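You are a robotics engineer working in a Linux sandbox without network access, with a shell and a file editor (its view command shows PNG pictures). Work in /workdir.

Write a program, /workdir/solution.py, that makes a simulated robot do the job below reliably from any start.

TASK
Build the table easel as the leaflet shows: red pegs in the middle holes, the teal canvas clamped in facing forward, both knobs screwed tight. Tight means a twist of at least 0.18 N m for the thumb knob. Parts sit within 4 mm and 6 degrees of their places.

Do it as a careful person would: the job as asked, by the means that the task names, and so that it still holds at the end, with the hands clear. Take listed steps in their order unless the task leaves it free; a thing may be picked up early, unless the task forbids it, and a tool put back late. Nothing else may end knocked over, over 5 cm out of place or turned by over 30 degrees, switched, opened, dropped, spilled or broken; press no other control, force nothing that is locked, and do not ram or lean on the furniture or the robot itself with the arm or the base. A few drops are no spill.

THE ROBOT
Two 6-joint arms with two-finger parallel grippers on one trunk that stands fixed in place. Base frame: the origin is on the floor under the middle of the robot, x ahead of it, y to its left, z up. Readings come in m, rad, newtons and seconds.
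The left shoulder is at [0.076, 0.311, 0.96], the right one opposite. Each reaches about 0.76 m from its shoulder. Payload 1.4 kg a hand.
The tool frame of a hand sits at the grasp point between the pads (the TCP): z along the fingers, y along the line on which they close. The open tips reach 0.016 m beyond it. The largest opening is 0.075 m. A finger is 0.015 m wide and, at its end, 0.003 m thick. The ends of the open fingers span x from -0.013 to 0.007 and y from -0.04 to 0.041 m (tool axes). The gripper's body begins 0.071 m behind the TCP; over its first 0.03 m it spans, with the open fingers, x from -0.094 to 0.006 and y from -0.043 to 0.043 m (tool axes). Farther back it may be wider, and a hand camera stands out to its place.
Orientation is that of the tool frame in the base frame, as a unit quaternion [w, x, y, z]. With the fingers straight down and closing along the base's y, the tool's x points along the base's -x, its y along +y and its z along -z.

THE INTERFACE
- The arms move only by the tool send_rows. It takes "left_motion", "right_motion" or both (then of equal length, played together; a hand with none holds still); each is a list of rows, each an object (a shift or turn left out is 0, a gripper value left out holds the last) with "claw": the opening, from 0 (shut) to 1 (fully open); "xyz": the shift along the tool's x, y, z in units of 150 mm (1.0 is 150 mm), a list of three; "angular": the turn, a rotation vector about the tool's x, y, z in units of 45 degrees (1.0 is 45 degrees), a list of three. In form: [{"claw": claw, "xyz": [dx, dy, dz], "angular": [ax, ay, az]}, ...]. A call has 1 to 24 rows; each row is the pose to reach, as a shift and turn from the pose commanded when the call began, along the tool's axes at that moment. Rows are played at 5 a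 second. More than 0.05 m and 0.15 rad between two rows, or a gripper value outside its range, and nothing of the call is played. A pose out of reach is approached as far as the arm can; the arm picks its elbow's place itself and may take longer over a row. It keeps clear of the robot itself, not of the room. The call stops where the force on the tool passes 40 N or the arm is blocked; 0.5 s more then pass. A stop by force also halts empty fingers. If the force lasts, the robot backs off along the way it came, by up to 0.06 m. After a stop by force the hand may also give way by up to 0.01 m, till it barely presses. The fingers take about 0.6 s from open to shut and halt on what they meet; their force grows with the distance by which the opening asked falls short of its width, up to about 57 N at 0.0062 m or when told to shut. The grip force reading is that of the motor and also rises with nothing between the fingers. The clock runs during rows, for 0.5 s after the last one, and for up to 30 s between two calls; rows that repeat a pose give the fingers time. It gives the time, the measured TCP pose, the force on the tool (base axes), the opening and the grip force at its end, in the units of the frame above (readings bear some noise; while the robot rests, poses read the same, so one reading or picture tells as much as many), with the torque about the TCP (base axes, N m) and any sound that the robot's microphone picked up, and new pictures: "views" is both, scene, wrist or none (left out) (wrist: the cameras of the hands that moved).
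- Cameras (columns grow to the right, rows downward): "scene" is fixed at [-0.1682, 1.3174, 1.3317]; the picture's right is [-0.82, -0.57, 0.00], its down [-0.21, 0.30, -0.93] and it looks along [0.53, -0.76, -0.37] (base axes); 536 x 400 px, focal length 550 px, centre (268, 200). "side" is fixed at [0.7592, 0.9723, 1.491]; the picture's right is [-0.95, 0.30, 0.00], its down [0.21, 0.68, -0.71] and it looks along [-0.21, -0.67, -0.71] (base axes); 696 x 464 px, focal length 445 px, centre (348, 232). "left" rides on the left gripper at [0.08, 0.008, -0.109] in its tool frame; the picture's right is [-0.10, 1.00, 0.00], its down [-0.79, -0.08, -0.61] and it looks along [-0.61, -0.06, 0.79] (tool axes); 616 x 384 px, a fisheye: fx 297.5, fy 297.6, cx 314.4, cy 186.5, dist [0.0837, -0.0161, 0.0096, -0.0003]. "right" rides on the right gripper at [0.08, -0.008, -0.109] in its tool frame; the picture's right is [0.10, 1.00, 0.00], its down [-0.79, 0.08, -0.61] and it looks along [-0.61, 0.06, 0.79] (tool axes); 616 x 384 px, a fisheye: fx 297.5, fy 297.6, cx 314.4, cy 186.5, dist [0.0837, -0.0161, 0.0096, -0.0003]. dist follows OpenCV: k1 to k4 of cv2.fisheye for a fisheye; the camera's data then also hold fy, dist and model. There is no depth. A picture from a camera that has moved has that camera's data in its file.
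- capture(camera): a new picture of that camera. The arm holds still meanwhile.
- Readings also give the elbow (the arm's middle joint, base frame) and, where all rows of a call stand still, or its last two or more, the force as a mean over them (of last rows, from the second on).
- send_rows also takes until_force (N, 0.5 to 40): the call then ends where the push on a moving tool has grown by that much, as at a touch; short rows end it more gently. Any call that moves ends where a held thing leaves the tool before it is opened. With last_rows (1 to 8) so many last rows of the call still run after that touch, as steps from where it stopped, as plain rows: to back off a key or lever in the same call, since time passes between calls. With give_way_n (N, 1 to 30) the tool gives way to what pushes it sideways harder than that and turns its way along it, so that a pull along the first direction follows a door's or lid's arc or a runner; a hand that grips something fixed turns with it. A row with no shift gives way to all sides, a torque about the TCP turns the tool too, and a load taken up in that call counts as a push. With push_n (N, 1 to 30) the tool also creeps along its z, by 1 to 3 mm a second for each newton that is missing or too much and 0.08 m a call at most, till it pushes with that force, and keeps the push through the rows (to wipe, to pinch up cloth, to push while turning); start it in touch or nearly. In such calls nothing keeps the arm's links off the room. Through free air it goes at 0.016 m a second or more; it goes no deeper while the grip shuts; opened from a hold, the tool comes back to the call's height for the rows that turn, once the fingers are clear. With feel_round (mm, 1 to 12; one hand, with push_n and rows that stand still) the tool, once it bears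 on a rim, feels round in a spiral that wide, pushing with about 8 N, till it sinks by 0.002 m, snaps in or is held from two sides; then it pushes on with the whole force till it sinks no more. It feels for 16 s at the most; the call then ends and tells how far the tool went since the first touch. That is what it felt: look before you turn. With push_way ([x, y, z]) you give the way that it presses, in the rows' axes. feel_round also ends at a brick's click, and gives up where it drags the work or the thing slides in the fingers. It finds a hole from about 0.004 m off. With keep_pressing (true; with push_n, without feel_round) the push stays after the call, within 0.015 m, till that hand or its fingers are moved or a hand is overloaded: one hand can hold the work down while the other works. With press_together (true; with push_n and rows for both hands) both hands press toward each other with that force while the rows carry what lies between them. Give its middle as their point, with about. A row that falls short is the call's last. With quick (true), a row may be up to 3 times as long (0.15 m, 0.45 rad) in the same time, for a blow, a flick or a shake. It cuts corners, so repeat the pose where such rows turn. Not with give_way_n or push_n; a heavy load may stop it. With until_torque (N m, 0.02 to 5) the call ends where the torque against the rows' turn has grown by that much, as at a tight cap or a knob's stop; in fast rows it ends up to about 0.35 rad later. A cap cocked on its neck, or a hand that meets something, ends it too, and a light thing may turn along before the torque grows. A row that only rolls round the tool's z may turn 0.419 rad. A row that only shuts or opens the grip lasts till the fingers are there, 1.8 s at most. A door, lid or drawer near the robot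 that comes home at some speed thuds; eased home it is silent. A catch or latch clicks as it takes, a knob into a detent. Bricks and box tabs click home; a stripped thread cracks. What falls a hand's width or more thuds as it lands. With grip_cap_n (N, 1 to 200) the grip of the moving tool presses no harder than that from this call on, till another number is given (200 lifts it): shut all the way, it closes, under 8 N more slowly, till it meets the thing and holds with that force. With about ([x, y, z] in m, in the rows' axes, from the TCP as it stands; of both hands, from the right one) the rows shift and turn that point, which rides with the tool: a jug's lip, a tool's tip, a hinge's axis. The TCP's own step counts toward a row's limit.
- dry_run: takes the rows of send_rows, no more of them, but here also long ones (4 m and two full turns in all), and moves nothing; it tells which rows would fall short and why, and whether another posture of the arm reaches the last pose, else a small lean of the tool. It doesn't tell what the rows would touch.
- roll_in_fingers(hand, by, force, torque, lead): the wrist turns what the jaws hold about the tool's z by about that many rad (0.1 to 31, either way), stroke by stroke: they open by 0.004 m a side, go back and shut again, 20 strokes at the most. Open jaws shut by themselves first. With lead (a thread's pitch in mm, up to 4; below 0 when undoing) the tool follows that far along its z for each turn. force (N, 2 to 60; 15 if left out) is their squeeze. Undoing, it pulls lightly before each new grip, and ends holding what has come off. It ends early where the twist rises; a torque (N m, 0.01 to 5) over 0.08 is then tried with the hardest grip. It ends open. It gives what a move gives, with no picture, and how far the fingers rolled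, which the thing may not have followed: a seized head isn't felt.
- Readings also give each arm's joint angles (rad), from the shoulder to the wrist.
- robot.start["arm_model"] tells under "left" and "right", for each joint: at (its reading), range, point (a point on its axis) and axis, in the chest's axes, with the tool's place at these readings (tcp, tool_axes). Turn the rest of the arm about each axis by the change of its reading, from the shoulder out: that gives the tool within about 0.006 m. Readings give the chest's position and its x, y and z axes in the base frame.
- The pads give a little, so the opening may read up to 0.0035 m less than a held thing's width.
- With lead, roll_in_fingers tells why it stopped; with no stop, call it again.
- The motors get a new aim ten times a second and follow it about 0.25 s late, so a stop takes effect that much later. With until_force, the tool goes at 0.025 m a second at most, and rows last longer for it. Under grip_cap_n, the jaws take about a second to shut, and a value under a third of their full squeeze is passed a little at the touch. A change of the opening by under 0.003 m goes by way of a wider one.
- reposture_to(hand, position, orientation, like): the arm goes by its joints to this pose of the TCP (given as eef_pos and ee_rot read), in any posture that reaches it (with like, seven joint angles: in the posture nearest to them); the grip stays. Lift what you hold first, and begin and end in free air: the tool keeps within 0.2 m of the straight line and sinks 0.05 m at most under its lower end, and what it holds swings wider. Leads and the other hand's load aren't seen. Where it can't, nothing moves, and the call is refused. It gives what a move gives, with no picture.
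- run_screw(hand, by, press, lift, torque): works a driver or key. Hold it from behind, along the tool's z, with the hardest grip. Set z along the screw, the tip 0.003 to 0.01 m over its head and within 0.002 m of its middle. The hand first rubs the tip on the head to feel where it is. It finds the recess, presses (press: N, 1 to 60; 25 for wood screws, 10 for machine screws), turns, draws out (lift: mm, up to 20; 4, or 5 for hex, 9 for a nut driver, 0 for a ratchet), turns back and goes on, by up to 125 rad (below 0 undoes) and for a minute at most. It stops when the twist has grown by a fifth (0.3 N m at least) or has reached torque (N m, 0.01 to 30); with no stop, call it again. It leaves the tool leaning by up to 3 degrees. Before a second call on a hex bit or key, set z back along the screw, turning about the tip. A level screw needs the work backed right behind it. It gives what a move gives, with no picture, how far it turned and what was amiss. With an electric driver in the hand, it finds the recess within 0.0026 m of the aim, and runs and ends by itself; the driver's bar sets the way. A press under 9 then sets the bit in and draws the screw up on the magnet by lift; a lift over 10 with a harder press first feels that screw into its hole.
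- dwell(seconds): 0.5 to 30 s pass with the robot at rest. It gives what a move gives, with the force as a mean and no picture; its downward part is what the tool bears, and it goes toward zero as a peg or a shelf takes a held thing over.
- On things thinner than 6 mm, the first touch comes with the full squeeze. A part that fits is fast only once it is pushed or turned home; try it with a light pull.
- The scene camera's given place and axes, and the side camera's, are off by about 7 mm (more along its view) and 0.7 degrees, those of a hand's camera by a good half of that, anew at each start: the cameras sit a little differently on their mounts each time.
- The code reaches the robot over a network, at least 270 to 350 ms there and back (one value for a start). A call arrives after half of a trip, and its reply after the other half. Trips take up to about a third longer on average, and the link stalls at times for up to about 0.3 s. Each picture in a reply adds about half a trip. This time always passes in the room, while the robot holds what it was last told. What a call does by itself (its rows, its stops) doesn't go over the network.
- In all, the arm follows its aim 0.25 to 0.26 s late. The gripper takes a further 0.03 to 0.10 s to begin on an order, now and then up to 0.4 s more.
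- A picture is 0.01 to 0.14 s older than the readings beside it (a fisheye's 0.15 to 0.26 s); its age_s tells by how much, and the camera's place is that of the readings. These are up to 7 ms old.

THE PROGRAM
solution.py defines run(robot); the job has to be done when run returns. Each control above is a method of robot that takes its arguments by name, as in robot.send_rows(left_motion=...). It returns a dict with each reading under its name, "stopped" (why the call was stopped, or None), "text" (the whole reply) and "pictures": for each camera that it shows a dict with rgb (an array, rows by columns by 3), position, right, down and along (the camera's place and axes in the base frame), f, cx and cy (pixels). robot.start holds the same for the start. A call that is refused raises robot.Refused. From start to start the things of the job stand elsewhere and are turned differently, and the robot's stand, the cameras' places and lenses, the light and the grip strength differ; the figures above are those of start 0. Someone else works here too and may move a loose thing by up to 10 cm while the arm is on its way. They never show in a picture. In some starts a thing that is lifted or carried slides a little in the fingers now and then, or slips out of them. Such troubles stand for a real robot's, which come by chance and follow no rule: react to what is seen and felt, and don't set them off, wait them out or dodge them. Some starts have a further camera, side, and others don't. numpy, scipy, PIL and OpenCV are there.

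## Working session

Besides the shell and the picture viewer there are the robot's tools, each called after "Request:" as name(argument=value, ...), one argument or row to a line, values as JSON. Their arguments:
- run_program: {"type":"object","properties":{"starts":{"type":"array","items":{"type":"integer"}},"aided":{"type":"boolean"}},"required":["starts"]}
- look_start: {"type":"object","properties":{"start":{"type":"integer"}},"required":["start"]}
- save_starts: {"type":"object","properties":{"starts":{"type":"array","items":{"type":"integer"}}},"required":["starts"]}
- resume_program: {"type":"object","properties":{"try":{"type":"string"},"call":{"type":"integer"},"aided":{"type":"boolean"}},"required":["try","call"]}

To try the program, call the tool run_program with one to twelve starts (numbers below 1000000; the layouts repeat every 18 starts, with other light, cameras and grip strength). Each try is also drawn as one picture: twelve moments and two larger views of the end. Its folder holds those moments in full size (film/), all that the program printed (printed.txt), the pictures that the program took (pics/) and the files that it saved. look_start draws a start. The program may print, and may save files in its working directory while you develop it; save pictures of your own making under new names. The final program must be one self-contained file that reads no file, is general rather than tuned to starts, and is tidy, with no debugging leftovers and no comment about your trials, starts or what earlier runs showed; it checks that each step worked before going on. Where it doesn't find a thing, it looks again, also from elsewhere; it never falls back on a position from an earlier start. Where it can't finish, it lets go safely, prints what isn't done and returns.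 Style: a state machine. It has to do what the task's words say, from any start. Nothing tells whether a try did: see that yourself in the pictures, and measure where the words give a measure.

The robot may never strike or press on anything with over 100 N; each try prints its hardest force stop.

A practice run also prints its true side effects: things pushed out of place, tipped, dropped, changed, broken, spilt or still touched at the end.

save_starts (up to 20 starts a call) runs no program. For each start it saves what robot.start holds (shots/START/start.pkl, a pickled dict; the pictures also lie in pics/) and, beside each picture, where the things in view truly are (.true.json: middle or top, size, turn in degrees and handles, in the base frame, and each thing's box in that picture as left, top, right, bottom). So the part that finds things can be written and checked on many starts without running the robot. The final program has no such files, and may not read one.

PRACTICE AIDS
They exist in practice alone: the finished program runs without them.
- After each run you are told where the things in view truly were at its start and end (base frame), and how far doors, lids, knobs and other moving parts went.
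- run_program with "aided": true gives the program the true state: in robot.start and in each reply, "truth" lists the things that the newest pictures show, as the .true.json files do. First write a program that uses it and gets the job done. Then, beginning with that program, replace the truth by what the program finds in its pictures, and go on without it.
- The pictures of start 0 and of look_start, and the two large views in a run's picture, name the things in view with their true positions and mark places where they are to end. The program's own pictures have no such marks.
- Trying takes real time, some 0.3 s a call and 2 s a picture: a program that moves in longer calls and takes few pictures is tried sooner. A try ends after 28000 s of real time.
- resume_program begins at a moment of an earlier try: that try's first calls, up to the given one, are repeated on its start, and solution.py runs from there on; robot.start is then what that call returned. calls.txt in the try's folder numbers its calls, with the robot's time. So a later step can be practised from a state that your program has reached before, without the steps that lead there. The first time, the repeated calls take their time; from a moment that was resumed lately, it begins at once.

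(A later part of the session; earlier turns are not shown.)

```bash
cd /workdir; cat src/n_job.py
```

```text
from m_pushing import *

# ---------------------------------------------------------------- the job, as a state machine

MOST_TROUBLES, MOST_STEPS = 9, 40
SHIFT_ALLOWED = 0.0028
TURN_ALLOWED = {"upright": rad(4), "ledge": rad(6), "canvas": rad(3.5), "clamp": rad(4), "rail": rad(4)}
FITTINGS = {"canvas": Leaning, "knob": Screwing}


class State(enum.Enum):
    """Each state is the method of Job with its name, and returns the next state."""
    SURVEY = "find all things on the table"
    CHOOSE = "decide what is to be done next"
    SEARCH = "look for a thing that is not where it was"
    SWEEP = "push a part to where a hand can take it"
    ARRANGE = "slide the easel to where the hands can work on it"
    CLEAR = "move a part out of the way"
    FETCH = "pick up the next part"
    PUT_DOWN = "put a held part back on the table"
    FIT = "put the held part into its place"
    CHECK = "see whether the part is home, and push it home if not"
    TIGHTEN = "screw a knob tight"
    TIDY = "push a block back to where it stood"
    INSPECT = "look the finished easel over"
    RECOVER = "get the hands free after a trouble"
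    LEAVE = "let go, take the hands away and report"
    DONE = "done"


class Job:
    def __init__(self, robot):
        self.robot, self.hands = robot, Hands(robot)
        self.belief, self.planner, self.arms = self.hands.belief, self.hands.planner, self.hands.arms
        self.steps = leaflet_steps()
        self.places = sum(self.steps, [])
        self.place, self.hold, self.fitting, self.obstacle = self.places[0], None, None, None
        self.shunned, self.keep_out, self.goal, self.arranged = [], [], None, False
        self.count = collections.Counter()

    def run(self):
        state = State.SURVEY
        while state is not State.DONE:
            self.count["steps", self.place] += 1
            self.note(state)  #D
            try:
                state = getattr(self, state.name.lower())()
            except Exception as trouble:
                print(f"Trouble while trying to {state.value}: {trouble}")
                self.explain(trouble)  #D
                self.count["troubles", self.place] += 1
                state = State.LEAVE if self.worn_out() else State.RECOVER

    def worn_out(self):
        return (self.count["troubles", self.place] > MOST_TROUBLES
                or self.count["steps", self.place] > MOST_STEPS * (1 + (self.place is self.places[0])))

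    # ---- what is known

    def held(self):
        return next((body for body in self.belief.bodies if isinstance(body.parent, Arm)), None)

    def lost(self):
        return [body for body in self.belief.bodies
                if body.missed >= LOST and body.kind != "leaflet" and body is not self.held()]

    def loose(self, kind):
        return [body for body in self.belief.all(kind) if body.parent is None]

    def loose_parts(self, without):
        return [body for body in self.planner.movable(without) if body.kind != "foot"]

    def open_places(self):
        """The places of the leaflet's current step that are still to be done."""
        return next(filter(None, ([place for place in step if not place.done] for step in self.steps)), [])

    def is_home(self, place):
        offset, angle = misplacement(place.body, place)
        print("  misplacement", place.kind, offset * 1e3, "%.1f" % np.degrees(angle))  #D
        away = norm(offset) - 0.0004 if place.kind == "canvas" else offset[2]
        return away < SHIFT_ALLOWED and angle < TURN_ALLOWED.get(place.kind, rad(12))

    def fitting_of(self, body, place):
        self.fitting = FITTINGS.get(place.kind, Fitting)(self.hands, body, place)
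        return self.fitting

    def gone_by_then(self, body):
        """What will be out of the way, or can be moved away, when the body's turn comes."""
        later = body.kind in ("clamp", "rail", "knob", "cup")
        return self.planner.movable(body) + self.belief.all("canvas") * later

    def out_of_reach(self):
        """The parts that no hand can pick up where they lie; for those being pushed, at ease."""
        kinds = ("canvas", "peg", "ledge", "clamp", "rail", "knob", "cup") if self.loose("upright") else [self.place.kind]
        return [body for kind in kinds for body in self.loose(kind)
                if best_worth(self.planner.all_picks(body, self.gone_by_then(body)))
                < (0.6 if 0 < self.count["pushes", body] < 8 else 0.35)]

    def strayed_blocks(self):
        return [block for block in self.belief.bodies if "block" in block.kind
                and homeness(block, block.pose) < 0 and not self.belief.riders(block)]

    # ---- looking

    def survey(self):
        hands, belief = self.hands, self.belief
        views = []
        if not belief.bodies:
            if hands.reply is self.robot.start:
                views = [View(self.arms, hand, self.robot.start["pictures"][hand]) for hand in HANDS]
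            for view in views:
                belief.seat_camera(view)
            for arm in list(self.arms.values())[::-1]:
                hands.park(hands.other(arm))
                for posture in SURVEY[arm.hand]:
                    hands.travel(arm, rad(posture))
                    views.append(hands.picture(arm))
        for count in (0, 4, 6):
            views += hands.cover(table_points(belief, WHOLE_TABLE), count)
            missing = take_stock(belief, views)
            hands.read(hands.reply)
            if not set(missing) - {"leaflet", "peg block"}:
                for body in belief.bodies:
                    body.home = body.pose
                self.count["surveyed"] += 1
                return State.CHOOSE
        raise Trouble("not found: " + ", ".join(missing))

    def search(self):
        hands, belief = self.hands, self.belief
        body = max(self.lost(), key=lambda b: (b.kind == "foot", b.shape.radius))
        place = next((p for p in self.places if p.body is body), None)
        near = norm(body.middle - self.seat(self.place)[:3, 3]) < 0.25
        if not place and not self.place.body and body.kind == self.place.kind and near:
            place = self.place
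        views = []
        if place:
            arm = min(self.arms.values(), key=lambda a: norm(body.middle - arm_base(a.hand)))
            views = hands.views_of(arm, [belief.foot, body], self.seat(place)[:3, 3])
        x, y, _ = body.middle
        for region in ((x - 0.15, x + 0.15, y - 0.15, y + 0.15), WHOLE_TABLE):
            views += hands.cover(table_points(belief, region), 3 if region is not WHOLE_TABLE else 8)
            margin = body.shape.radius * vec(-1, 1, -1, 1)
            found = find_again(belief, views, body, region + margin, place)
            hands.read(hands.reply)
            if found:
                break
        print("  search", body.kind, found, body.middle * 1e3, "on easel" * (body.parent is belief.foot), tr(hands.robot.last, body.kind))  #D
        body.missed = self.count["swept", self.place] = 0
        if place:
            place.body, place.done = body if body.parent is belief.foot else None, place.done and body.parent is belief.foot
        if not found and body.kind == self.place.kind:
            raise Trouble(f"the {body.kind} is nowhere to be seen")
        return State.CHOOSE

    # ---- deciding

    def seat(self, place):
        return self.belief.foot.pose @ place.local

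    def choose(self):
        if not self.count["surveyed"]:
            return State.SURVEY
        if self.worn_out():
            return State.LEAVE
        if self.lost():
            return State.SEARCH
        for place in self.places:
            if place.kind == "canvas" and place.done and not self.is_home(place) and self.count["reseated", place] < 4:
                place.done = False
        places = self.open_places()
        if places and self.place not in places:
            self.place, self.shunned = places[0], []
        unswept = places and not self.place.body and not self.count["swept", self.place]
        if self.held() and not (unswept and self.held().kind == "upright"):
            return State.PUT_DOWN
        if unswept:
            return State.SWEEP
        if places and self.place.body:
            return State.TIGHTEN if self.place.kind == "knob" else State.CHECK
        if self.strayed_blocks() and self.count["tidied"] < 8:
            return State.TIDY
        return State.FETCH if places else State.INSPECT

    # ---- getting parts and easel within reach

    def sweep(self):
        stick, far = self.held(), self.out_of_reach()
        print("  far", [(b.kind, b.middle * 1e3) for b in far])  #D
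        held = [[Pusher(stick.parent, self.hands.as_held(stick).grasp)]] if stick else []
        sticks = [[Pusher(arm, grasp) for grasp in STICK_GRASPS] for arm in self.arms.values() if self.loose("upright")]
        fingers = [[Pusher(arm)] for arm in self.arms.values()]
        for sets, lenient in itertools.product((held, sticks, fingers), (False, True)):
            for pushers, body in itertools.product(sets, [body for body in far if self.count["pushes", body] < 12]):
                pushes = self.freeing_push(body, pushers, lenient)
                uses = [Hold(push.arm, push.pusher.grasp, np.eye(4), max(push.worth, 0) + 0.4)
                        for push in sorted(pushes, key=lambda push: -push.worth) if push.pusher.grasp]
                if not pushes:
                    continue
                if sets is held or sets is fingers and not stick:
                    pushes[0].make(self.hands)
                elif stick:
                    self.put_away(stick, uses)
                elif not self.take(self.loose("upright"), uses, STICK_GRASPS):
                    continue
                self.count["pushes", body] += 1
                return State.CHOOSE
        self.count["swept", self.place] += 1
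        return State.CHOOSE

    def freeing_push(self, body, pushers, lenient):
        """A push toward where the body can be picked up; if lenient, once other parts are gone."""
        belief = self.belief
        pushed = belief.all("canvas block")[0] if body.kind == "canvas" else body
        offset = inv(pushed.pose) @ body.pose
        gone = [b for b in self.gone_by_then(body) if lenient or b.kind in ("canvas", "upright", "ledge")]
        obstacles = belief.placed([body, pushed, *gone, *self.arms.values()])
        if pushed is body and not lenient:
            obstacles += [(block.shape, block.pose @ turn(EZ, s * SKEWS[-1]))
                          for block in belief.all("canvas block") for s in BOTH]

        def worth_at(poses):
            worth = pick_worth(body.kind, poses @ offset, obstacles, 0.01 if pushed is body else 0.004)
            return worth if pushed is body else np.where(worth > 0, 2 + worth + 2 * homeness(pushed, poses), -1)

        return next_push(belief, pushed, pushers, worth_at, 6 if lenient else 3)

    def take(self, bodies, uses, more=()):
        """Pick one of the bodies up with one of these holds, or else put it where that can be
        done. Tells whether either was possible."""
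        planner = self.planner
        picks = {body: self.good_picks(body) + (planner.picks(body, body.pose, choices=more) if more else [])
                 for body in bodies}
        options = [(*pair, None, body) for body in bodies for pair in planner.pairs(picks[body], uses)[:1]]
        if max((option[0] for option in options), default=0) < 0.8:
            for body in bodies:
                stop = picks[body] and not self.direct(body.kind) and planner.stopover(body, picks[body], uses)
                if stop:
                    options.append((stop[0] - 0.2 - 0.3 * self.count["stops", body], *stop[1:], body))
        if not options:
            return False
        worth, hold, spot, body = max(options, key=lambda option: option[0])
        print("  take", body.kind, "%.2f" % worth, hold.arm.hand, (GRASPS[body.kind] + list(more)).index(hold.grasp), "skew %.0f" % np.degrees(hold.skew), "" if spot is None else spot[:3, 3] * 1e3)  #D
        self.pick(body, hold)
        if spot is not None:
            self.count["stops", body] += 1
            self.hands.set_down(body, spot)
        return True

    def good_picks(self, body, ignored=()):
        """The ways to pick the body up; of the canvas, at first only the gentlest."""
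        picks = self.planner.all_picks(body, ignored)
        if body.kind == "canvas":
            best = best_worth(self.planner.all_picks(body, self.planner.movable(body)))
            picks = [pick for pick in picks if pick.worth > best - 0.15 - 0.15 * self.count["troubles", self.place]]
        return picks

    def direct(self, kind):
        """Whether such a part should go to the easel without being set down on the way. The canvas
        should, as it could topple; each dead end calls for the other way."""
        return (self.count["dead ends", kind] + (kind == "canvas")) % 2 == 1

    def pick(self, body, hold):
        self.hold = body, hold.arm, hold.grasp
        self.hands.pick(body, hold)

    def put_away(self, body, uses):
        held = [self.hands.as_held(body)]
        stop = (uses and self.planner.stopover(body, held, uses)
                or self.planner.stopover(body, held, self.planner.any_hold(body.kind) + held))
        if not stop:
            raise Trouble(f"there is no spot on the table for the {body.kind}")
        self.hands.set_down(body, stop[2])

    def put_down(self):
        body = self.held()
        self.put_away(body, self.planner.fittings(body, self.place) if body.kind == self.place.kind else [])
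        return State.CHOOSE

    def fetch(self):
        planner, bodies = self.planner, self.loose(self.place.kind)
        options = {place: planner.fittings(bodies[0], place) for place in self.open_places() if not place.body}
        if best_worth(options[self.place]) < 0.35 < max(map(best_worth, options.values())):
            self.place = max(options, key=lambda place: best_worth(options[place]))
        uses, arranged, self.arranged = options[self.place], self.arranged, False
        print("  fetch", self.place.kind, "%.2f" % best_worth(uses), arranged)  #D
        if not arranged and self.prospect(lenient=True) < 0:
            return State.ARRANGE
        if best_worth(uses) > 0.2 and self.take(bodies, uses):
            return State.FIT if self.held() else State.CHOOSE
        return self.unblock(bodies)

    def unblock(self, bodies):
        """Find what keeps the hands from picking up or from fitting a part, and have it moved."""
        planner, options = self.planner, []
        for body in bodies:
            picks = self.good_picks(body, planner.movable(body))
            uses = planner.fittings(body, self.place, ignored=self.loose_parts(body))
            paths = pick_path(body.pose), fit_path(self.place, self.seat(self.place))
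            ways = [(worth, pick, next(use for use in uses if (use.arm, use.grasp) == (pick.arm, pick.grasp)))
                    for worth, pick in planner.pairs(picks, uses)[:8]]
            if not self.direct(body.kind):
                ways += [(min(pick.worth, use.worth) - 0.2, pick, use) for pick in picks[:4] for use in uses[:2]]
            for worth, *holds in ways:
                blockers = [b for hold, path in zip(holds, paths) for b in planner.blockers(body, hold, path)
                            if b.kind != "foot" or path is paths[0]]
                if blockers:
                    zones = [swept_by(hold, path) for hold, path in zip(holds, paths)]
                    options.append((worth - 0.3 * len(blockers), blockers, zones))
        if not options:
            self.count["dead ends", self.place.kind] += 1
            raise Trouble(f"no hand can bring the {self.place.kind} to its place")
        _, blockers, zones = max(options, key=lambda option: option[0])
        self.obstacle, self.goal = min(blockers, key=lambda b: (b.kind != "foot", b.middle[0])), None
        if self.obstacle.kind == "foot":
            self.keep_out = zones[0]
            return self.stand_elsewhere()
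        self.keep_out = zones[0] + zones[1]
        return State.CLEAR

    def stand_elsewhere(self):
        self.shunned.append(self.belief.foot.pose)
        return State.ARRANGE

    def clear(self):
        body, planner = self.obstacle, self.planner
        picks = planner.all_picks(body)
        stop = picks and planner.stopover(body, picks, planner.any_hold(body.kind), self.keep_out)
        print("  clear", body.kind, stop and stop[2][:3, 3] * 1e3)  #D
        if not stop:
            self.shunned += [self.goal] if self.goal is not None else []
            raise Trouble(f"the {body.kind} is in the way and cannot be moved")
        self.pick(body, stop[1])
        self.hands.set_down(body, stop[2])
        return State.CHOOSE

    def prospect(self, lenient):
        """Above 0 if the current place can be worked on with the easel standing as it does;
        if lenient, once the loose parts are moved out of the way."""
        planner, place = self.planner, self.place
        body = place.body or self.loose(place.kind)[0]
        if place.kind == "knob":
            stroke = Screwing(self.hands, body, place).best_stroke()
            if place.body or stroke.length < 1.6 * SHORTEST_STROKE:
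                return stroke.length - 1.6 * SHORTEST_STROKE
        ignored = self.loose_parts(body) * lenient
        uses = planner.fittings(body, place, ignored=ignored)
        if place.body or best_worth(uses) < 0.35:
            return best_worth(uses) - 0.35
        picks = [pick for body in self.loose(place.kind) for pick in self.good_picks(body, self.loose_parts(body))]
        if self.direct(place.kind):
            return max([worth for worth, _ in planner.pairs(picks, uses)] + [0]) - 0.35
        return best_worth(picks) - 0.25

    def reach(self, place, body):
        """How the stand of the easel suits this place, and the picking up of this body for it."""
        tools = fitting_tools(place, self.places[:self.places.index(place)])
        tools, zones = {arm: tools for arm in self.arms.values()}, {}
        picks = self.good_picks(body, self.planner.movable(body)) if body else []
        for arm in tools if picks else []:
            if self.direct(place.kind):
                mine = [pick for pick in picks if pick.arm is arm and any(pick.grasp is t[0] for t in tools[arm])]
                tools[arm] = [tool for tool in tools[arm] if any(pick.grasp is tool[0] for pick in mine)]
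                zones[arm] = mine and swept_by(mine[0], pick_path(body.pose))
            elif norm((body.middle - arm_base(picks[0].arm.hand))[:2]) > 0.58:
                zones[arm] = swept_by(picks[0], pick_path(body.pose))
        return Reach(tools, zones)

    def best_way(self, stands):
        """The way to a stand that suits the current place, if possible with nothing to move aside."""
        foot, options = self.belief.foot, []
        todo = [self.place] + [place for place in self.places if not place.done and place is not self.place]
        now, loose = foot.local, {kind: iter(sorted(self.loose(kind), key=lambda b: b.middle[0])) for kind in GRASPS}
        reaches = [self.reach(place, None if place.body else next(loose[place.kind], None)) for place in todo]
        keep_out, self.keep_out = self.keep_out * (self.obstacle is foot), []
        for way in itertools.islice(stands.ways(reaches, self.shunned, keep_out), 12):
            foot.local = way[-1]
            try:
                merit = sum(self.prospect(lenient) > 0 for lenient in (True, False))
            finally:
                foot.local = now
            print("   way", len(way), way[-1][:2, 3] * 1e3, "%.0f" % np.degrees(yaw_of(way[-1])), merit, [b.kind for b in stands.in_the_way(way)])  #D
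            if merit or len(way) > 1:
                options.append((merit - 0.15 * len(options), way))
            if merit == 2:
                break
        if not options:
            self.count["dead ends", self.place.kind] += 1
            raise Trouble("the easel cannot be slid to a better stand")
        return max(options, key=lambda option: option[0])[1]

    def arrange(self):
        foot, planner = self.belief.foot, self.planner
        stands = Stands(self.belief, foot)
        way = self.best_way(stands)
        self.goal, blockers = way[-1], stands.in_the_way(way)
        swept = [(shape, T @ local) for T in way[::2] + way[-1:] for shape, local in stands.easel]
        while len(way) > 1 and not blockers:
            found = sliding_hold(planner, foot, way)
            if not found:
                found = sliding_hold(planner, foot, way, planner.movable(foot))
                blockers = found and planner.blockers(foot, found[0], pick_path(foot.pose) + way[:found[1]])
                if not blockers:
                    self.shunned.append(way[-1])
                    raise Trouble("no hand can slide the easel that way")
                swept += swept_by(found[0], way[:found[1]])
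                break
            hold, count = found
            print("  slide", hold.arm.hand, GRASPS["foot"].index(hold.grasp), count, "of", len(way))  #D
            self.hold = foot, hold.arm, hold.grasp
            self.hands.slide(foot, hold, way[:count])
            way = way[count - 1:]
            if apart(foot.pose, way[0])[0] > 0.015 or apart(foot.pose, way[0])[1] > rad(10):
                return State.CHOOSE
        if blockers:
            self.obstacle, self.keep_out = min(blockers, key=lambda b: b.middle[0]), swept
            return State.CLEAR
        self.arranged = True
        return State.CHOOSE

    # ---- building

    def fit(self):
        self.fitting_of(self.held(), self.place).install()
        return State.CHOOSE

    def check(self):
        place, earlier = self.place, self.places[self.places.index(self.place) - 1]
        fitting = self.fitting_of(place.body, place)
        if place.body.missed or not self.is_home(place):
            fitting.look_over()
        if place.body.missed and not self.count["searched", place]:
            self.count["searched", place] += 1
            place.body.missed = LOST
        elif self.is_home(place) or self.count["reseated", place] >= 4:
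            place.done, place.body.missed = True, 0
        elif place.kind != "clamp" or self.is_home(earlier) or self.count["reseated", earlier] >= 4:
            self.count["reseated", place] += 1
            try:
                fitting.reseat()
            except Unsuited:
                if self.prospect(lenient=False) < 0:
                    return self.stand_elsewhere()
                raise
        return State.CHOOSE

    def tighten(self):
        try:
            self.fitting_of(self.place.body, self.place).tighten()
        except Unsuited:
            return self.stand_elsewhere()
        self.place.done = True
        return State.CHOOSE

    def tidy(self):
        block = self.strayed_blocks()[0]
        self.count["tidied"] += 1
        for arm in sorted(self.arms.values(), key=lambda a: norm(block.middle - arm_base(a.hand))):
            for push in next_push(self.belief, block, [Pusher(arm)], lambda poses: homeness(block, poses) - 0.1):
                push.make(self.hands)
                return State.CHOOSE
        return State.CHOOSE

    def inspect(self):
        belief = self.belief
        for arm in self.arms.values():
            self.hands.park(self.hands.other(arm))
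            self.hands.views_of(arm, [belief.foot, belief.all("canvas")[0]], belief.all("canvas")[0].middle, 1)
        amiss = [place for place in self.places if not self.is_home(place) or place.body.missed >= LOST]
        self.count["inspections"] += 1
        if amiss and self.count["inspections"] < 3:
            for place in amiss:
                place.done = False
            return State.CHOOSE
        return State.LEAVE

    # ---- when something has gone wrong, and at the end

    def recover(self):
        hands, belief, body, fitting = self.hands, self.belief, self.held(), self.fitting
        if self.hold:
            self.planner.failed[self.hold] += 1
        self.hold = self.fitting = None
        if body and body.parent.opening < 0.004:
            belief.put(body, None, laid_flat(body, body.pose), ON_TABLE)
            body.missed = LOST
        elif body and fitting and fitting.body is body and fitting.entered:
            fitting.release()
        elif body and fitting and fitting.body is body and fitting.at_entry():
            fitting.back_out(fitting.place.entry + HOVER)
        for arm in self.arms.values():
            if hands.room(arm).gaps(arm.q)[0] < 0.012:
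                if not belief.held(arm):
                    hands.jaws_to(arm, opening_for(arm.opening, 0.005))
                hands.withdraw(arm)
        if fitting and fitting.body is self.held():
            self.count["retries", body] += 1
            if self.count["retries", body] % (4 if body.kind == "canvas" else 2):
                return State.FIT
        return State.CHOOSE

    def leave(self):
        for step in (self.recover, lambda: self.held() and self.put_down(),
                     *(functools.partial(self.hands.park, arm) for arm in self.arms.values())):
            try:
                step()
            except Exception as trouble:
                print(f"Trouble while leaving: {trouble}")
        undone = [place.kind for place in self.places if not place.done or not self.is_home(place)]
        undone += [f"{block.kind} back in its place" for block in self.strayed_blocks()]
        print("Not done: " + ", ".join(undone) if undone else "The easel is built.")
        return State.DONE


def run(robot):
    Job(robot).run()
```

```bash
cd /workdir; cat src/c_parts.py src/k_fitting.py
```

```text
from b_shapes import *

# ---------------------------------------------------------------- the parts, in metres

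TABLE_Z = 0.74
LEAN = rad(12)
POST_X = 0.05
POST_LENGTH, STUD_END, MIDDLE_HOLE = 0.2455, 0.267, 0.070
MORTISE_DEPTH = 0.0378
CUP_X, CANVAS_X = 0.106, 0.076

# The top of the foot's cross bar, with z along the uprights and y to the back.
BAR = shift(0, -0.0132, 0.0548) @ turn(EX, -LEAN)
ON_SIDE = turn(EX, np.pi / 2)
BOTH = (-1, 1)

SHAPES = {
    "foot": Shape(
        [slab(0.028, 0.205, 0, 0.034, x=s * 0.099) for s in BOTH]
        + [slab(0.174, 0.030, 0.007, 0.027, y=0.0776), apply(BAR, slab(0.170, 0.038, -0.044, 0))],
        [(apply(BAR, oblong(0.0204, 0.0144, 0, s * POST_X)), BAR[:3, 2]) for s in BOTH]),
    "upright": Shape(
        [slab(0.020, 0.014, 0, 0.234),
         np.vstack([oblong(0.020, 0.014, 0.234), oblong(0.012, 0.0075, POST_LENGTH)]),
         turned((0.0026, POST_LENGTH), (0.0026, STUD_END - 0.003), (0.0008, STUD_END))],
        [(apply(shift(0, 0, MIDDLE_HOLE + k * 0.02) @ ON_SIDE, circle(0.0033, s * 0.007, sides=12)),
          -s * EY) for s in BOTH for k in (-1, 0, 1)]),
    "peg": Shape([turned((0.007, 0), (0.007, 0.016)),
                  turned((0.0015, -0.02), (0.0029, -0.016), (0.0029, 0))]),
    "ledge": Shape(
        [slab(0.262, 0.058, 0, 0.014), slab(0.152, 0.005, 0.014, 0.020, y=-0.020)],
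        [(oblong(0.0213, 0.015, 0.014, s * POST_X, 0.014), EZ) for s in BOTH]
        + [(circle(0.0165, 0.014, s * CUP_X, -0.001, 32), EZ) for s in BOTH]),
    "canvas": Shape([slab(2 * CANVAS_X, 0.016, 0, 0.102)]),
    "clamp": Shape(
        [slab(0.140, 0.048, 0.004, 0.017), slab(0.140, 0.005, 0, 0.004, y=-0.0215)],
        [(oblong(0.021, 0.015, 0.017, s * POST_X, 0.009), EZ) for s in BOTH]),
    "rail": Shape([slab(0.140, 0.022, 0, 0.012)],
                  [(circle(0.0036, 0.012, s * POST_X, 0, 12), EZ) for s in BOTH]),
    "knob": Shape([turned((0.0078, 0), (0.0078, 0.005)),
                   turned((0.0136, 0.005), (0.0136, 0.0175), (0.009, 0.0193), (0.003, 0.020))]),
    "cup": Shape([turned((0.0135, 0), (0.0157, 0.003), (0.0157, 0.013)),
                  turned((0.019, 0.013), (0.019, 0.028))], plain_above=0.02),
    "peg block": Shape([slab(0.084, 0.032, 0, 0.026)]),
    "canvas block": Shape([slab(0.176, 0.060, 0, 0.026)]),
    "leaflet": Shape([[(s * 0.21, y, z) for s in BOTH
                       for y, z in ((-0.0965, 0), (0.045, 0.265), (0.048, 0.263), (-0.093, 0))]]),
}
PAINTING = Shape([slab(0.1504, 0.0002, 0.0008, 0.1012, y=-0.008)])

# How each part lies on the table, and the turns about its z axis that leave it the same.
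LYING = {kind: np.eye(4) for kind in SHAPES}
LYING.update(upright=shift(0, 0, 0.007) @ ON_SIDE, peg=shift(0, 0, 0.007) @ ON_SIDE)
SYMMETRY = {"upright": 2, "rail": 2, "peg": 24, "knob": 24, "cup": 24}
SPINS = {kind: np.array([turn(EZ, 2 * np.pi * k / SYMMETRY.get(kind, 1))
                         for k in range(SYMMETRY.get(kind, 1))]) for kind in SHAPES}
ROUND = ("peg", "knob", "cup")


class Place:
    """Where a part belongs, in the foot's frame. It goes in along its own -z, and first meets
    the easel at the distance entry from there."""

    def __init__(self, kind, x, y, z, entry, turned_by=np.eye(4)):
        self.kind, self.entry = kind, entry
        self.local = BAR @ shift(x, y, z - MORTISE_DEPTH) @ turned_by
        self.body, self.done = None, False


def leaflet_steps():
    """The places in the leaflet's order, step by step."""
    shelf = MIDDLE_HOLE + 0.021
    return [[Place("upright", s * POST_X, 0, 0, MORTISE_DEPTH) for s in BOTH],
            [Place("peg", s * POST_X, -0.007, MIDDLE_HOLE, 0.020, ON_SIDE) for s in BOTH],
            [Place("ledge", 0, -0.014, shelf - 0.014, STUD_END - shelf + 0.014)],
            [Place("canvas", 0, -0.016, shelf, 0.006)],
            [Place("clamp", 0, -0.009, shelf + 0.098, STUD_END - shelf - 0.098)],
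            [Place("rail", 0, 0, POST_LENGTH, STUD_END - POST_LENGTH)],
            [Place("knob", s * POST_X, 0, POST_LENGTH + 0.012, STUD_END - POST_LENGTH - 0.012)
             for s in BOTH],
            [Place("cup", s * CUP_X, -0.015, shelf - 0.014, 0.014) for s in BOTH]]


# A finger by its cross-sections: level along the tool's z, thickness, back edge.
FINGER_LEVELS = ((0.0154, 0.0024, -0.0067), (-0.0117, 0.0073, -0.0266),
                 (-0.0494, 0.023, -0.075), (-0.062, 0.0231, -0.090))
FINGER_FRONT, FULL_OPENING = 0.006, 0.0749


def finger_shape(side):
    a, b, c, d = (np.array([(FINGER_FRONT, 0, z), (FINGER_FRONT, side * thick, z), (back, 0, z),
                            (back, side * 0.002, z)]) for z, thick, back in FINGER_LEVELS)
    return Shape([np.vstack([a, b]), np.vstack([b, c, d])], crease=np.pi)


FINGERS = {side: finger_shape(side) for side in BOTH}
PALM = Shape([box(-0.094, 0.007, -0.045, 0.045, -0.105, -0.067),
              turned((0.033, -0.20), (0.033, -0.105))[::2] + vec(-0.044, 0, 0)])
CAMERA = Shape([np.vstack([box(0.076, 0.088, -0.024, 0.024, -0.142, -0.093),
                           box(0.065, 0.103, -0.024, 0.024, -0.128, -0.109)]),
                box(-0.02, 0.07, -0.014, 0.014, -0.132, -0.110)])
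TRUNK = Shape([box(-0.12, 0.155, -0.40, 0.40, 0.80, 0.95)])


@functools.cache
def jaws(opening):
    """Both fingers as one shape, at an opening in whole millimetres."""
    return Shape([solid.corners + s * opening / 2000 * EY
                  for s in BOTH for solid in FINGERS[s].solids], crease=np.pi)
from j_hands import *

# ---------------------------------------------------------------- fitting a part into its place

GAP = 0.006
THREADED = ("ledge", "clamp", "rail")
RINGS = (0.0015, 0.0025, 0.0035, 0.0045, 0.002, 0.003)

# How far past its entry a part has to get to be surely in, and the force that takes it in.
ENTERING = {"upright": (0.008, 2.0), "peg": (0.008, 1.2), "ledge": (0.02, 0.4), "clamp": (0.02, 0.4),
            "rail": (0.007, 0.8), "knob": (0.002, 0.6), "cup": (0.006, 0.6)}


def misplacement(body, place):
    """How far a part on the easel is from its place: its middle's shift along the place's axes,
    and its angle."""
    E = inv(place.local) @ body.local
    E = E @ nearest_spin(body.kind, inv(E))
    return apply(E, body.shape.middle) - body.shape.middle, norm(rotvec(E))


def nearest_spin(kind, T):
    """Of the turns that leave a part the same, the one nearest to T."""
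    if kind in ROUND:
        return turn(EZ, np.arctan2(T[1, 0] - T[0, 1], T[0, 0] + T[1, 1]))
    return min(SPINS[kind], key=lambda spin: norm(rotvec(inv(spin) @ T)))


class Fitting:
    """A part on its way into its place. Its depth is how far it still has to go."""

    def __init__(self, hands, body, place):
        self.hands, self.belief, self.body, self.place = hands, hands.belief, body, place
        self.foot, self.arm, self.watcher = hands.belief.foot, None, None
        self.spin, self.beside, self.entered, self.clear = np.eye(4), np.zeros(3), False, place.entry + GAP
        self.uprights = sorted((b for b in self.belief.all("upright") if b.parent is self.foot and b is not body),
                               key=lambda b: abs(b.local[0, 3] - place.local[0, 3]))

    def axis_at(self, depth):
        """The place's frame at this depth, following the ledge or the uprights as they truly stand."""
        T = self.foot.pose @ off(self.place.local, depth)
        if self.body.kind == "cup":
            return self.belief.all("ledge")[0].pose @ shift(np.sign(self.place.local[0, 3]) * CUP_X, -0.001, depth)
        if self.body.kind in THREADED + ("peg", "knob"):
            errors = []
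            for upright in self.uprights[:1 + (self.body.kind in THREADED)]:
                ideal = self.foot.pose @ BAR @ shift(np.sign(upright.local[0, 3]) * POST_X, 0, -MORTISE_DEPTH)
                level = min(apply(inv(ideal), T[:3, 3])[2], STUD_END) * EZ
                errors.append(apply(upright.pose, level) - apply(ideal, level))
            T = moved(T, np.mean(errors, axis=0))
        return T

    def part_at(self, depth):
        return self.axis_at(depth) @ self.spin

    def tool_at(self, depth):
        return moved(self.part_at(depth), self.axes() @ self.beside) @ inv(self.body.local)

    def axes(self):
        return (self.foot.pose @ self.place.local)[:3, :3]

    def depth(self):
        return (inv(self.axis_at(0)) @ self.body.pose)[2, 3]

    def tips(self):
        """The points of the part that meet the easel first."""
        if self.body.kind in THREADED:
            return [apply(inv(self.place.local @ self.spin) @ BAR, (s * POST_X, 0, 0)) * vec(1, 1, 0) for s in BOTH]
        return [vec(0, 0, -0.02 * (self.body.kind == "peg"))]

    def misses(self):
        """How far those points are beside their way, along the place's axes."""
        tips = self.tips()
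        return (apply(self.body.pose, tips) - apply(self.part_at(self.depth()), tips)) @ self.axes() * vec(1, 1, 0)

    def leeway(self):
        return np.clip(self.misses().mean(0), -0.004, 0.004)

    def push(self, force):
        return -force * self.axes()[:, 2], apply(self.body.local, np.mean(self.tips(), axis=0))

    def look(self):
        return [self.hands.look(arm, self.body) for arm in (self.arm, self.watcher) if arm]

    def recheck(self):
        """Look again after a touch. Once the part is in, the easel guides it better than the
        pictures do."""
        self.belief.loosen(self.foot, BUMPED)
        self.belief.loosen(self.body, IN_HAND * 0.7, self.arm.tool())
        self.look()
        if self.entered:
            self.beside = self.leeway()
        print("seen", delta(self.part_at(0), self.body.pose), tr(self.hands.robot.last, self.body.kind))  #D

    def get_watched(self, depth):
        other = self.hands.other(self.arm)
        mate = {"upright": [self.foot], "cup": self.belief.all("ledge")}.get(self.body.kind, self.uprights)[0]
        lines = [self.tool_at(d) for d in np.linspace(0, self.clear, 4)] if self.body.parent is self.arm else []
        self.watcher = None
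        if self.hands.watch(other, apply(self.part_at(depth), self.tips()), [self.body, mate], lines):
            self.watcher = other
            self.hands.look(other, self.body)

    def look_over(self):
        """Look at the part on the easel with each hand's camera."""
        self.belief.unsettle(self.body)
        for arm in self.hands.arms.values():
            self.hands.views_of(arm, [self.foot, self.body], self.body.middle, 1)

    def at_entry(self):
        return self.depth() < self.place.entry + HOVER and np.abs(self.misses()).max() < 0.015

    def choose_spin(self):
        holds = self.hands.planner.fittings(self.body, self.place, arms=[self.arm],
                                            choices=[self.hands.as_held(self.body).grasp])
        if not holds:
            raise Trouble(f"the {self.body.kind} cannot go into its place as it is held")
        self.spin = holds[0].spin

    def approach(self):
        self.arm = self.body.parent
        self.choose_spin()
        self.hands.go(self.arm, self.tool_at(self.place.entry + HOVER), speed=0.12)
        self.belief.loosen(self.body, IN_HAND / 2, self.arm.tool())
        self.hands.look(self.arm, self.body)
        self.get_watched(self.place.entry)

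    def line_up(self):
        for _ in range(3):
            self.hands.hover(self.arm, self.tool_at(self.clear))
            if max(fit.quality for fit in self.look()) < NO_FIT:
                raise Trouble(f"the {self.body.kind} does not sit in the fingers as it did")
            print("lined", delta(self.part_at(self.place.entry), self.body.pose), "bias", self.arm.bias * 1e3)  #D
            miss = np.linalg.norm(self.misses() - self.beside, axis=1).max()
            if miss < 0.0018 and abs(self.depth() - self.clear) < 0.003:
                return

    def circle(self, radius, force):
        """Rub the part lightly round its aim, so that it drops in where the hole truly is."""
        angles = np.arange(12) * 2 * np.pi / 10
        tool = self.tool_at(self.place.entry - 0.003)
        Q = self.arm.solve(np.array([moved(tool, self.axes() @ vec(np.cos(a), np.sin(a), 0) * radius)
                                     for a in angles]))[0]
        self.hands.play(self.arm, shaken(Q + give(self.arm, Q, *self.push(force)), np.full(len(Q), 1.4)))
        print(" ring %.1f" % (radius * 1e3), delta(self.part_at(0), self.body.pose))  #D

    def advance(self, goal, force, stride=0.005, patience=4):
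        """Work the part in to this depth in short pushes, so that the soft wrist cannot cant it;
        shake harder while it sticks. Tells whether it got there."""
        stalls, least = 0, stride
        while stalls < patience:
            before = self.depth()
            aim = max(before - stride, goal - 0.002)
            self.hands.glide(self.arm, self.tool_at(aim), 0.003, 1.4 + 0.4 * stalls, self.push(force))
            print(" adv %.1f" % (aim * 1e3), delta(self.part_at(0), self.body.pose))  #D
            if self.depth() < goal + 0.0005:
                return True
            stalls = stalls + 1 if before - self.depth() < 0.0012 else 0
            stride = min(stride * 1.6, 0.02) if self.depth() < aim + 0.002 else least
        return False

    def feel_way_in(self):
        """Come down on the entry and search round it. Tells whether the part went in."""
        entry, (bite, force) = self.place.entry, ENTERING[self.body.kind]
        self.hands.glide(self.arm, self.tool_at(entry - 0.003), 0.002, push=self.push(force / 2))
        print(" in", delta(self.part_at(0), self.body.pose))  #D
        for radius in (0,) + RINGS:
            if radius:
                self.circle(radius, force)
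            if self.depth() < entry - 0.002 or not radius:
                self.beside = self.leeway() * bool(radius)
                self.advance(entry - bite, force, 0.004, 2)
                if self.depth() < entry - 0.75 * bite:
                    self.recheck()
                    return self.depth() < entry - 0.7 * bite
                self.beside = np.zeros(3)
        return False

    def enter(self):
        for attempt in range(5):
            self.beside = np.zeros(3)
            if attempt % 2:
                self.get_watched(self.place.entry)
            self.line_up()
            if self.feel_way_in():
                self.entered, self.beside = True, self.leeway()
                print("  entered", self.body.kind, attempt, self.beside[:2] * 1e3)  #D
                return
            self.back_out(self.clear)
            self.belief.loosen(self.foot, BUMPED)
            self.belief.loosen(self.body, IN_HAND * 0.7, self.arm.tool())
        raise Trouble(f"the {self.body.kind} does not go into its place")

    def back_out(self, depth):
        """Draw the part straight back to this depth."""
        self.arm.aim, self.entered = self.arm.q, False
        way = max(depth - self.depth(), 0) * self.axes()[:, 2]
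        self.hands.glide(self.arm, moved(self.arm.tool(), way), 0.003)

    def push_home(self, harder=0.0):
        force = harder + (1.5 if self.body.kind in ("upright", "peg") else 0.2)
        if self.depth() > 0.05:
            self.advance(self.depth() - 0.03, force)
            self.recheck()
        for extra in (0.0, 1.0, 2.5):
            self.advance(-0.001, force + extra, patience=3)
            self.recheck()
            if self.depth() < -0.0055:
                self.back_out(self.clear)
                raise Trouble(f"the {self.body.kind} meets nothing at its place")
            if self.depth() < 0.0015:
                return

    def resting(self):
        """Where the part will rest once it is let go, and the doubt about that."""
        depth, spin = max(self.depth(), 0.0), nearest_spin(self.body.kind, inv(self.axis_at(0)) @ self.body.pose)
        sag = 0.05 if self.body.kind in THREADED else 0.015
        return self.axis_at(depth) @ spin, (0.0015, 0.0015, 0.0015 + min(depth, 0.005), sag, 0.015, 0.01)

    def release(self):
        """Let go of the part on the easel, take the hand away and see where the part rests."""
        hands, body, belief = self.hands, self.body, self.belief
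        T, doubt = self.resting()
        hands.let_go(body, self.foot, T, np.zeros(6))
        self.place.body, body.missed = body, 1
        hands.withdraw(self.arm, self.axes()[:, 2] if body.kind == "canvas" else EZ)
        belief.loosen(body, doubt, body.pose)
        belief.loosen(self.foot, BUMPED)
        self.look()
        print("released", delta(self.part_at(0), body.pose), tr(hands.robot.last, body.kind), tr(hands.robot.last, "foot"))  #D

    def install(self):
        """Bring the held part to its place, put it in and take the hand away."""
        self.approach()
        self.enter()
        self.push_home()
        self.release()

    def regrip(self, choices=None):
        way = self.axes()[:, 2]
        holds = self.hands.planner.holds_along(self.body, pick_path(self.body.pose, way), 0.0008, choices)
        if not holds:
            raise Unsuited(f"no hand can get at the {self.body.kind} to push it home")
        self.arm, self.entered = holds[0].arm, True
        self.hands.grip(self.body, holds[0], way)
        self.spin = nearest_spin(self.body.kind, inv(self.axis_at(0)) @ self.body.pose)
        self.get_watched(self.depth())

    def reseat(self):
        """Take hold again of a part that is not quite home, and push it home."""
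        self.regrip()
        self.recheck()
        self.push_home(1.0)
        self.release()


class Leaning(Fitting):
    """Stands the canvas on the ledge, midway between the lip and the uprights, and leans it back."""

    STANCE = shift(0, -0.0025, 0) @ turn(EX, -rad(1.5))

    def tips(self):
        return [vec(s * CANVAS_X, 0, 0) for s in BOTH]

    def depth(self):
        return apply(inv(self.axis_at(0)) @ self.body.pose, self.tips())[:, 2].max()

    def leeway(self):
        return np.zeros(3)

    def enter(self):
        """Lower the canvas. While it lands on the lip, its far end is turned more to the uprights."""
        side = np.sign(inv(self.body.local)[0, 3])
        near, landings = shift(side * CANVAS_X, 0, 0), 0
        for attempt in range(6):
            swing = turn(EZ, -side * rad(0.5 + 0.8 * landings))
            self.spin = shift(0, 0.001 * landings, 0) @ near @ swing @ inv(near) @ self.STANCE
            if not self.watcher or attempt == 3:
                self.get_watched(self.place.entry)
            self.line_up()
            self.hands.glide(self.arm, self.tool_at(-0.0025), 0.002, push=self.push(0.3))
            if self.depth() > 0.001:
                self.advance(0.0, 0.5, 0.003, 2)
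            self.recheck()
            if self.depth() < 0.002 and abs(self.misses()[0, 0]) < 0.0016 + 0.0003 * attempt:
                self.entered = True
                return
            landings += self.depth() >= 0.002
            self.back_out(self.clear)
        raise Trouble("the canvas does not come down behind the ledge's lip")

    def push_home(self, harder=0.0):
        """The canvas needs no push."""

    def resting(self):
        return self.body.pose, (0.001, 0.002, 0.001, 0.04, 0.01, 0.015)

    def reseat(self):
        """Take the canvas by a strip that stands out beside an upright, and stand it anew."""
        aside = misplacement(self.body, self.place)[0][0]
        self.regrip([Grasp(shift(-aside * (aside * g.T[0, 3] < 0), 0, 0) @ g.T, g.width, g.cost - aside * g.T[0, 3] * 300)
                     for g in GRASPS["canvas"]])
        if self.belief.all("clamp")[0].parent is self.foot:
            self.clear = 0.003
        self.back_out(self.clear)
        self.enter()
        self.release()
```

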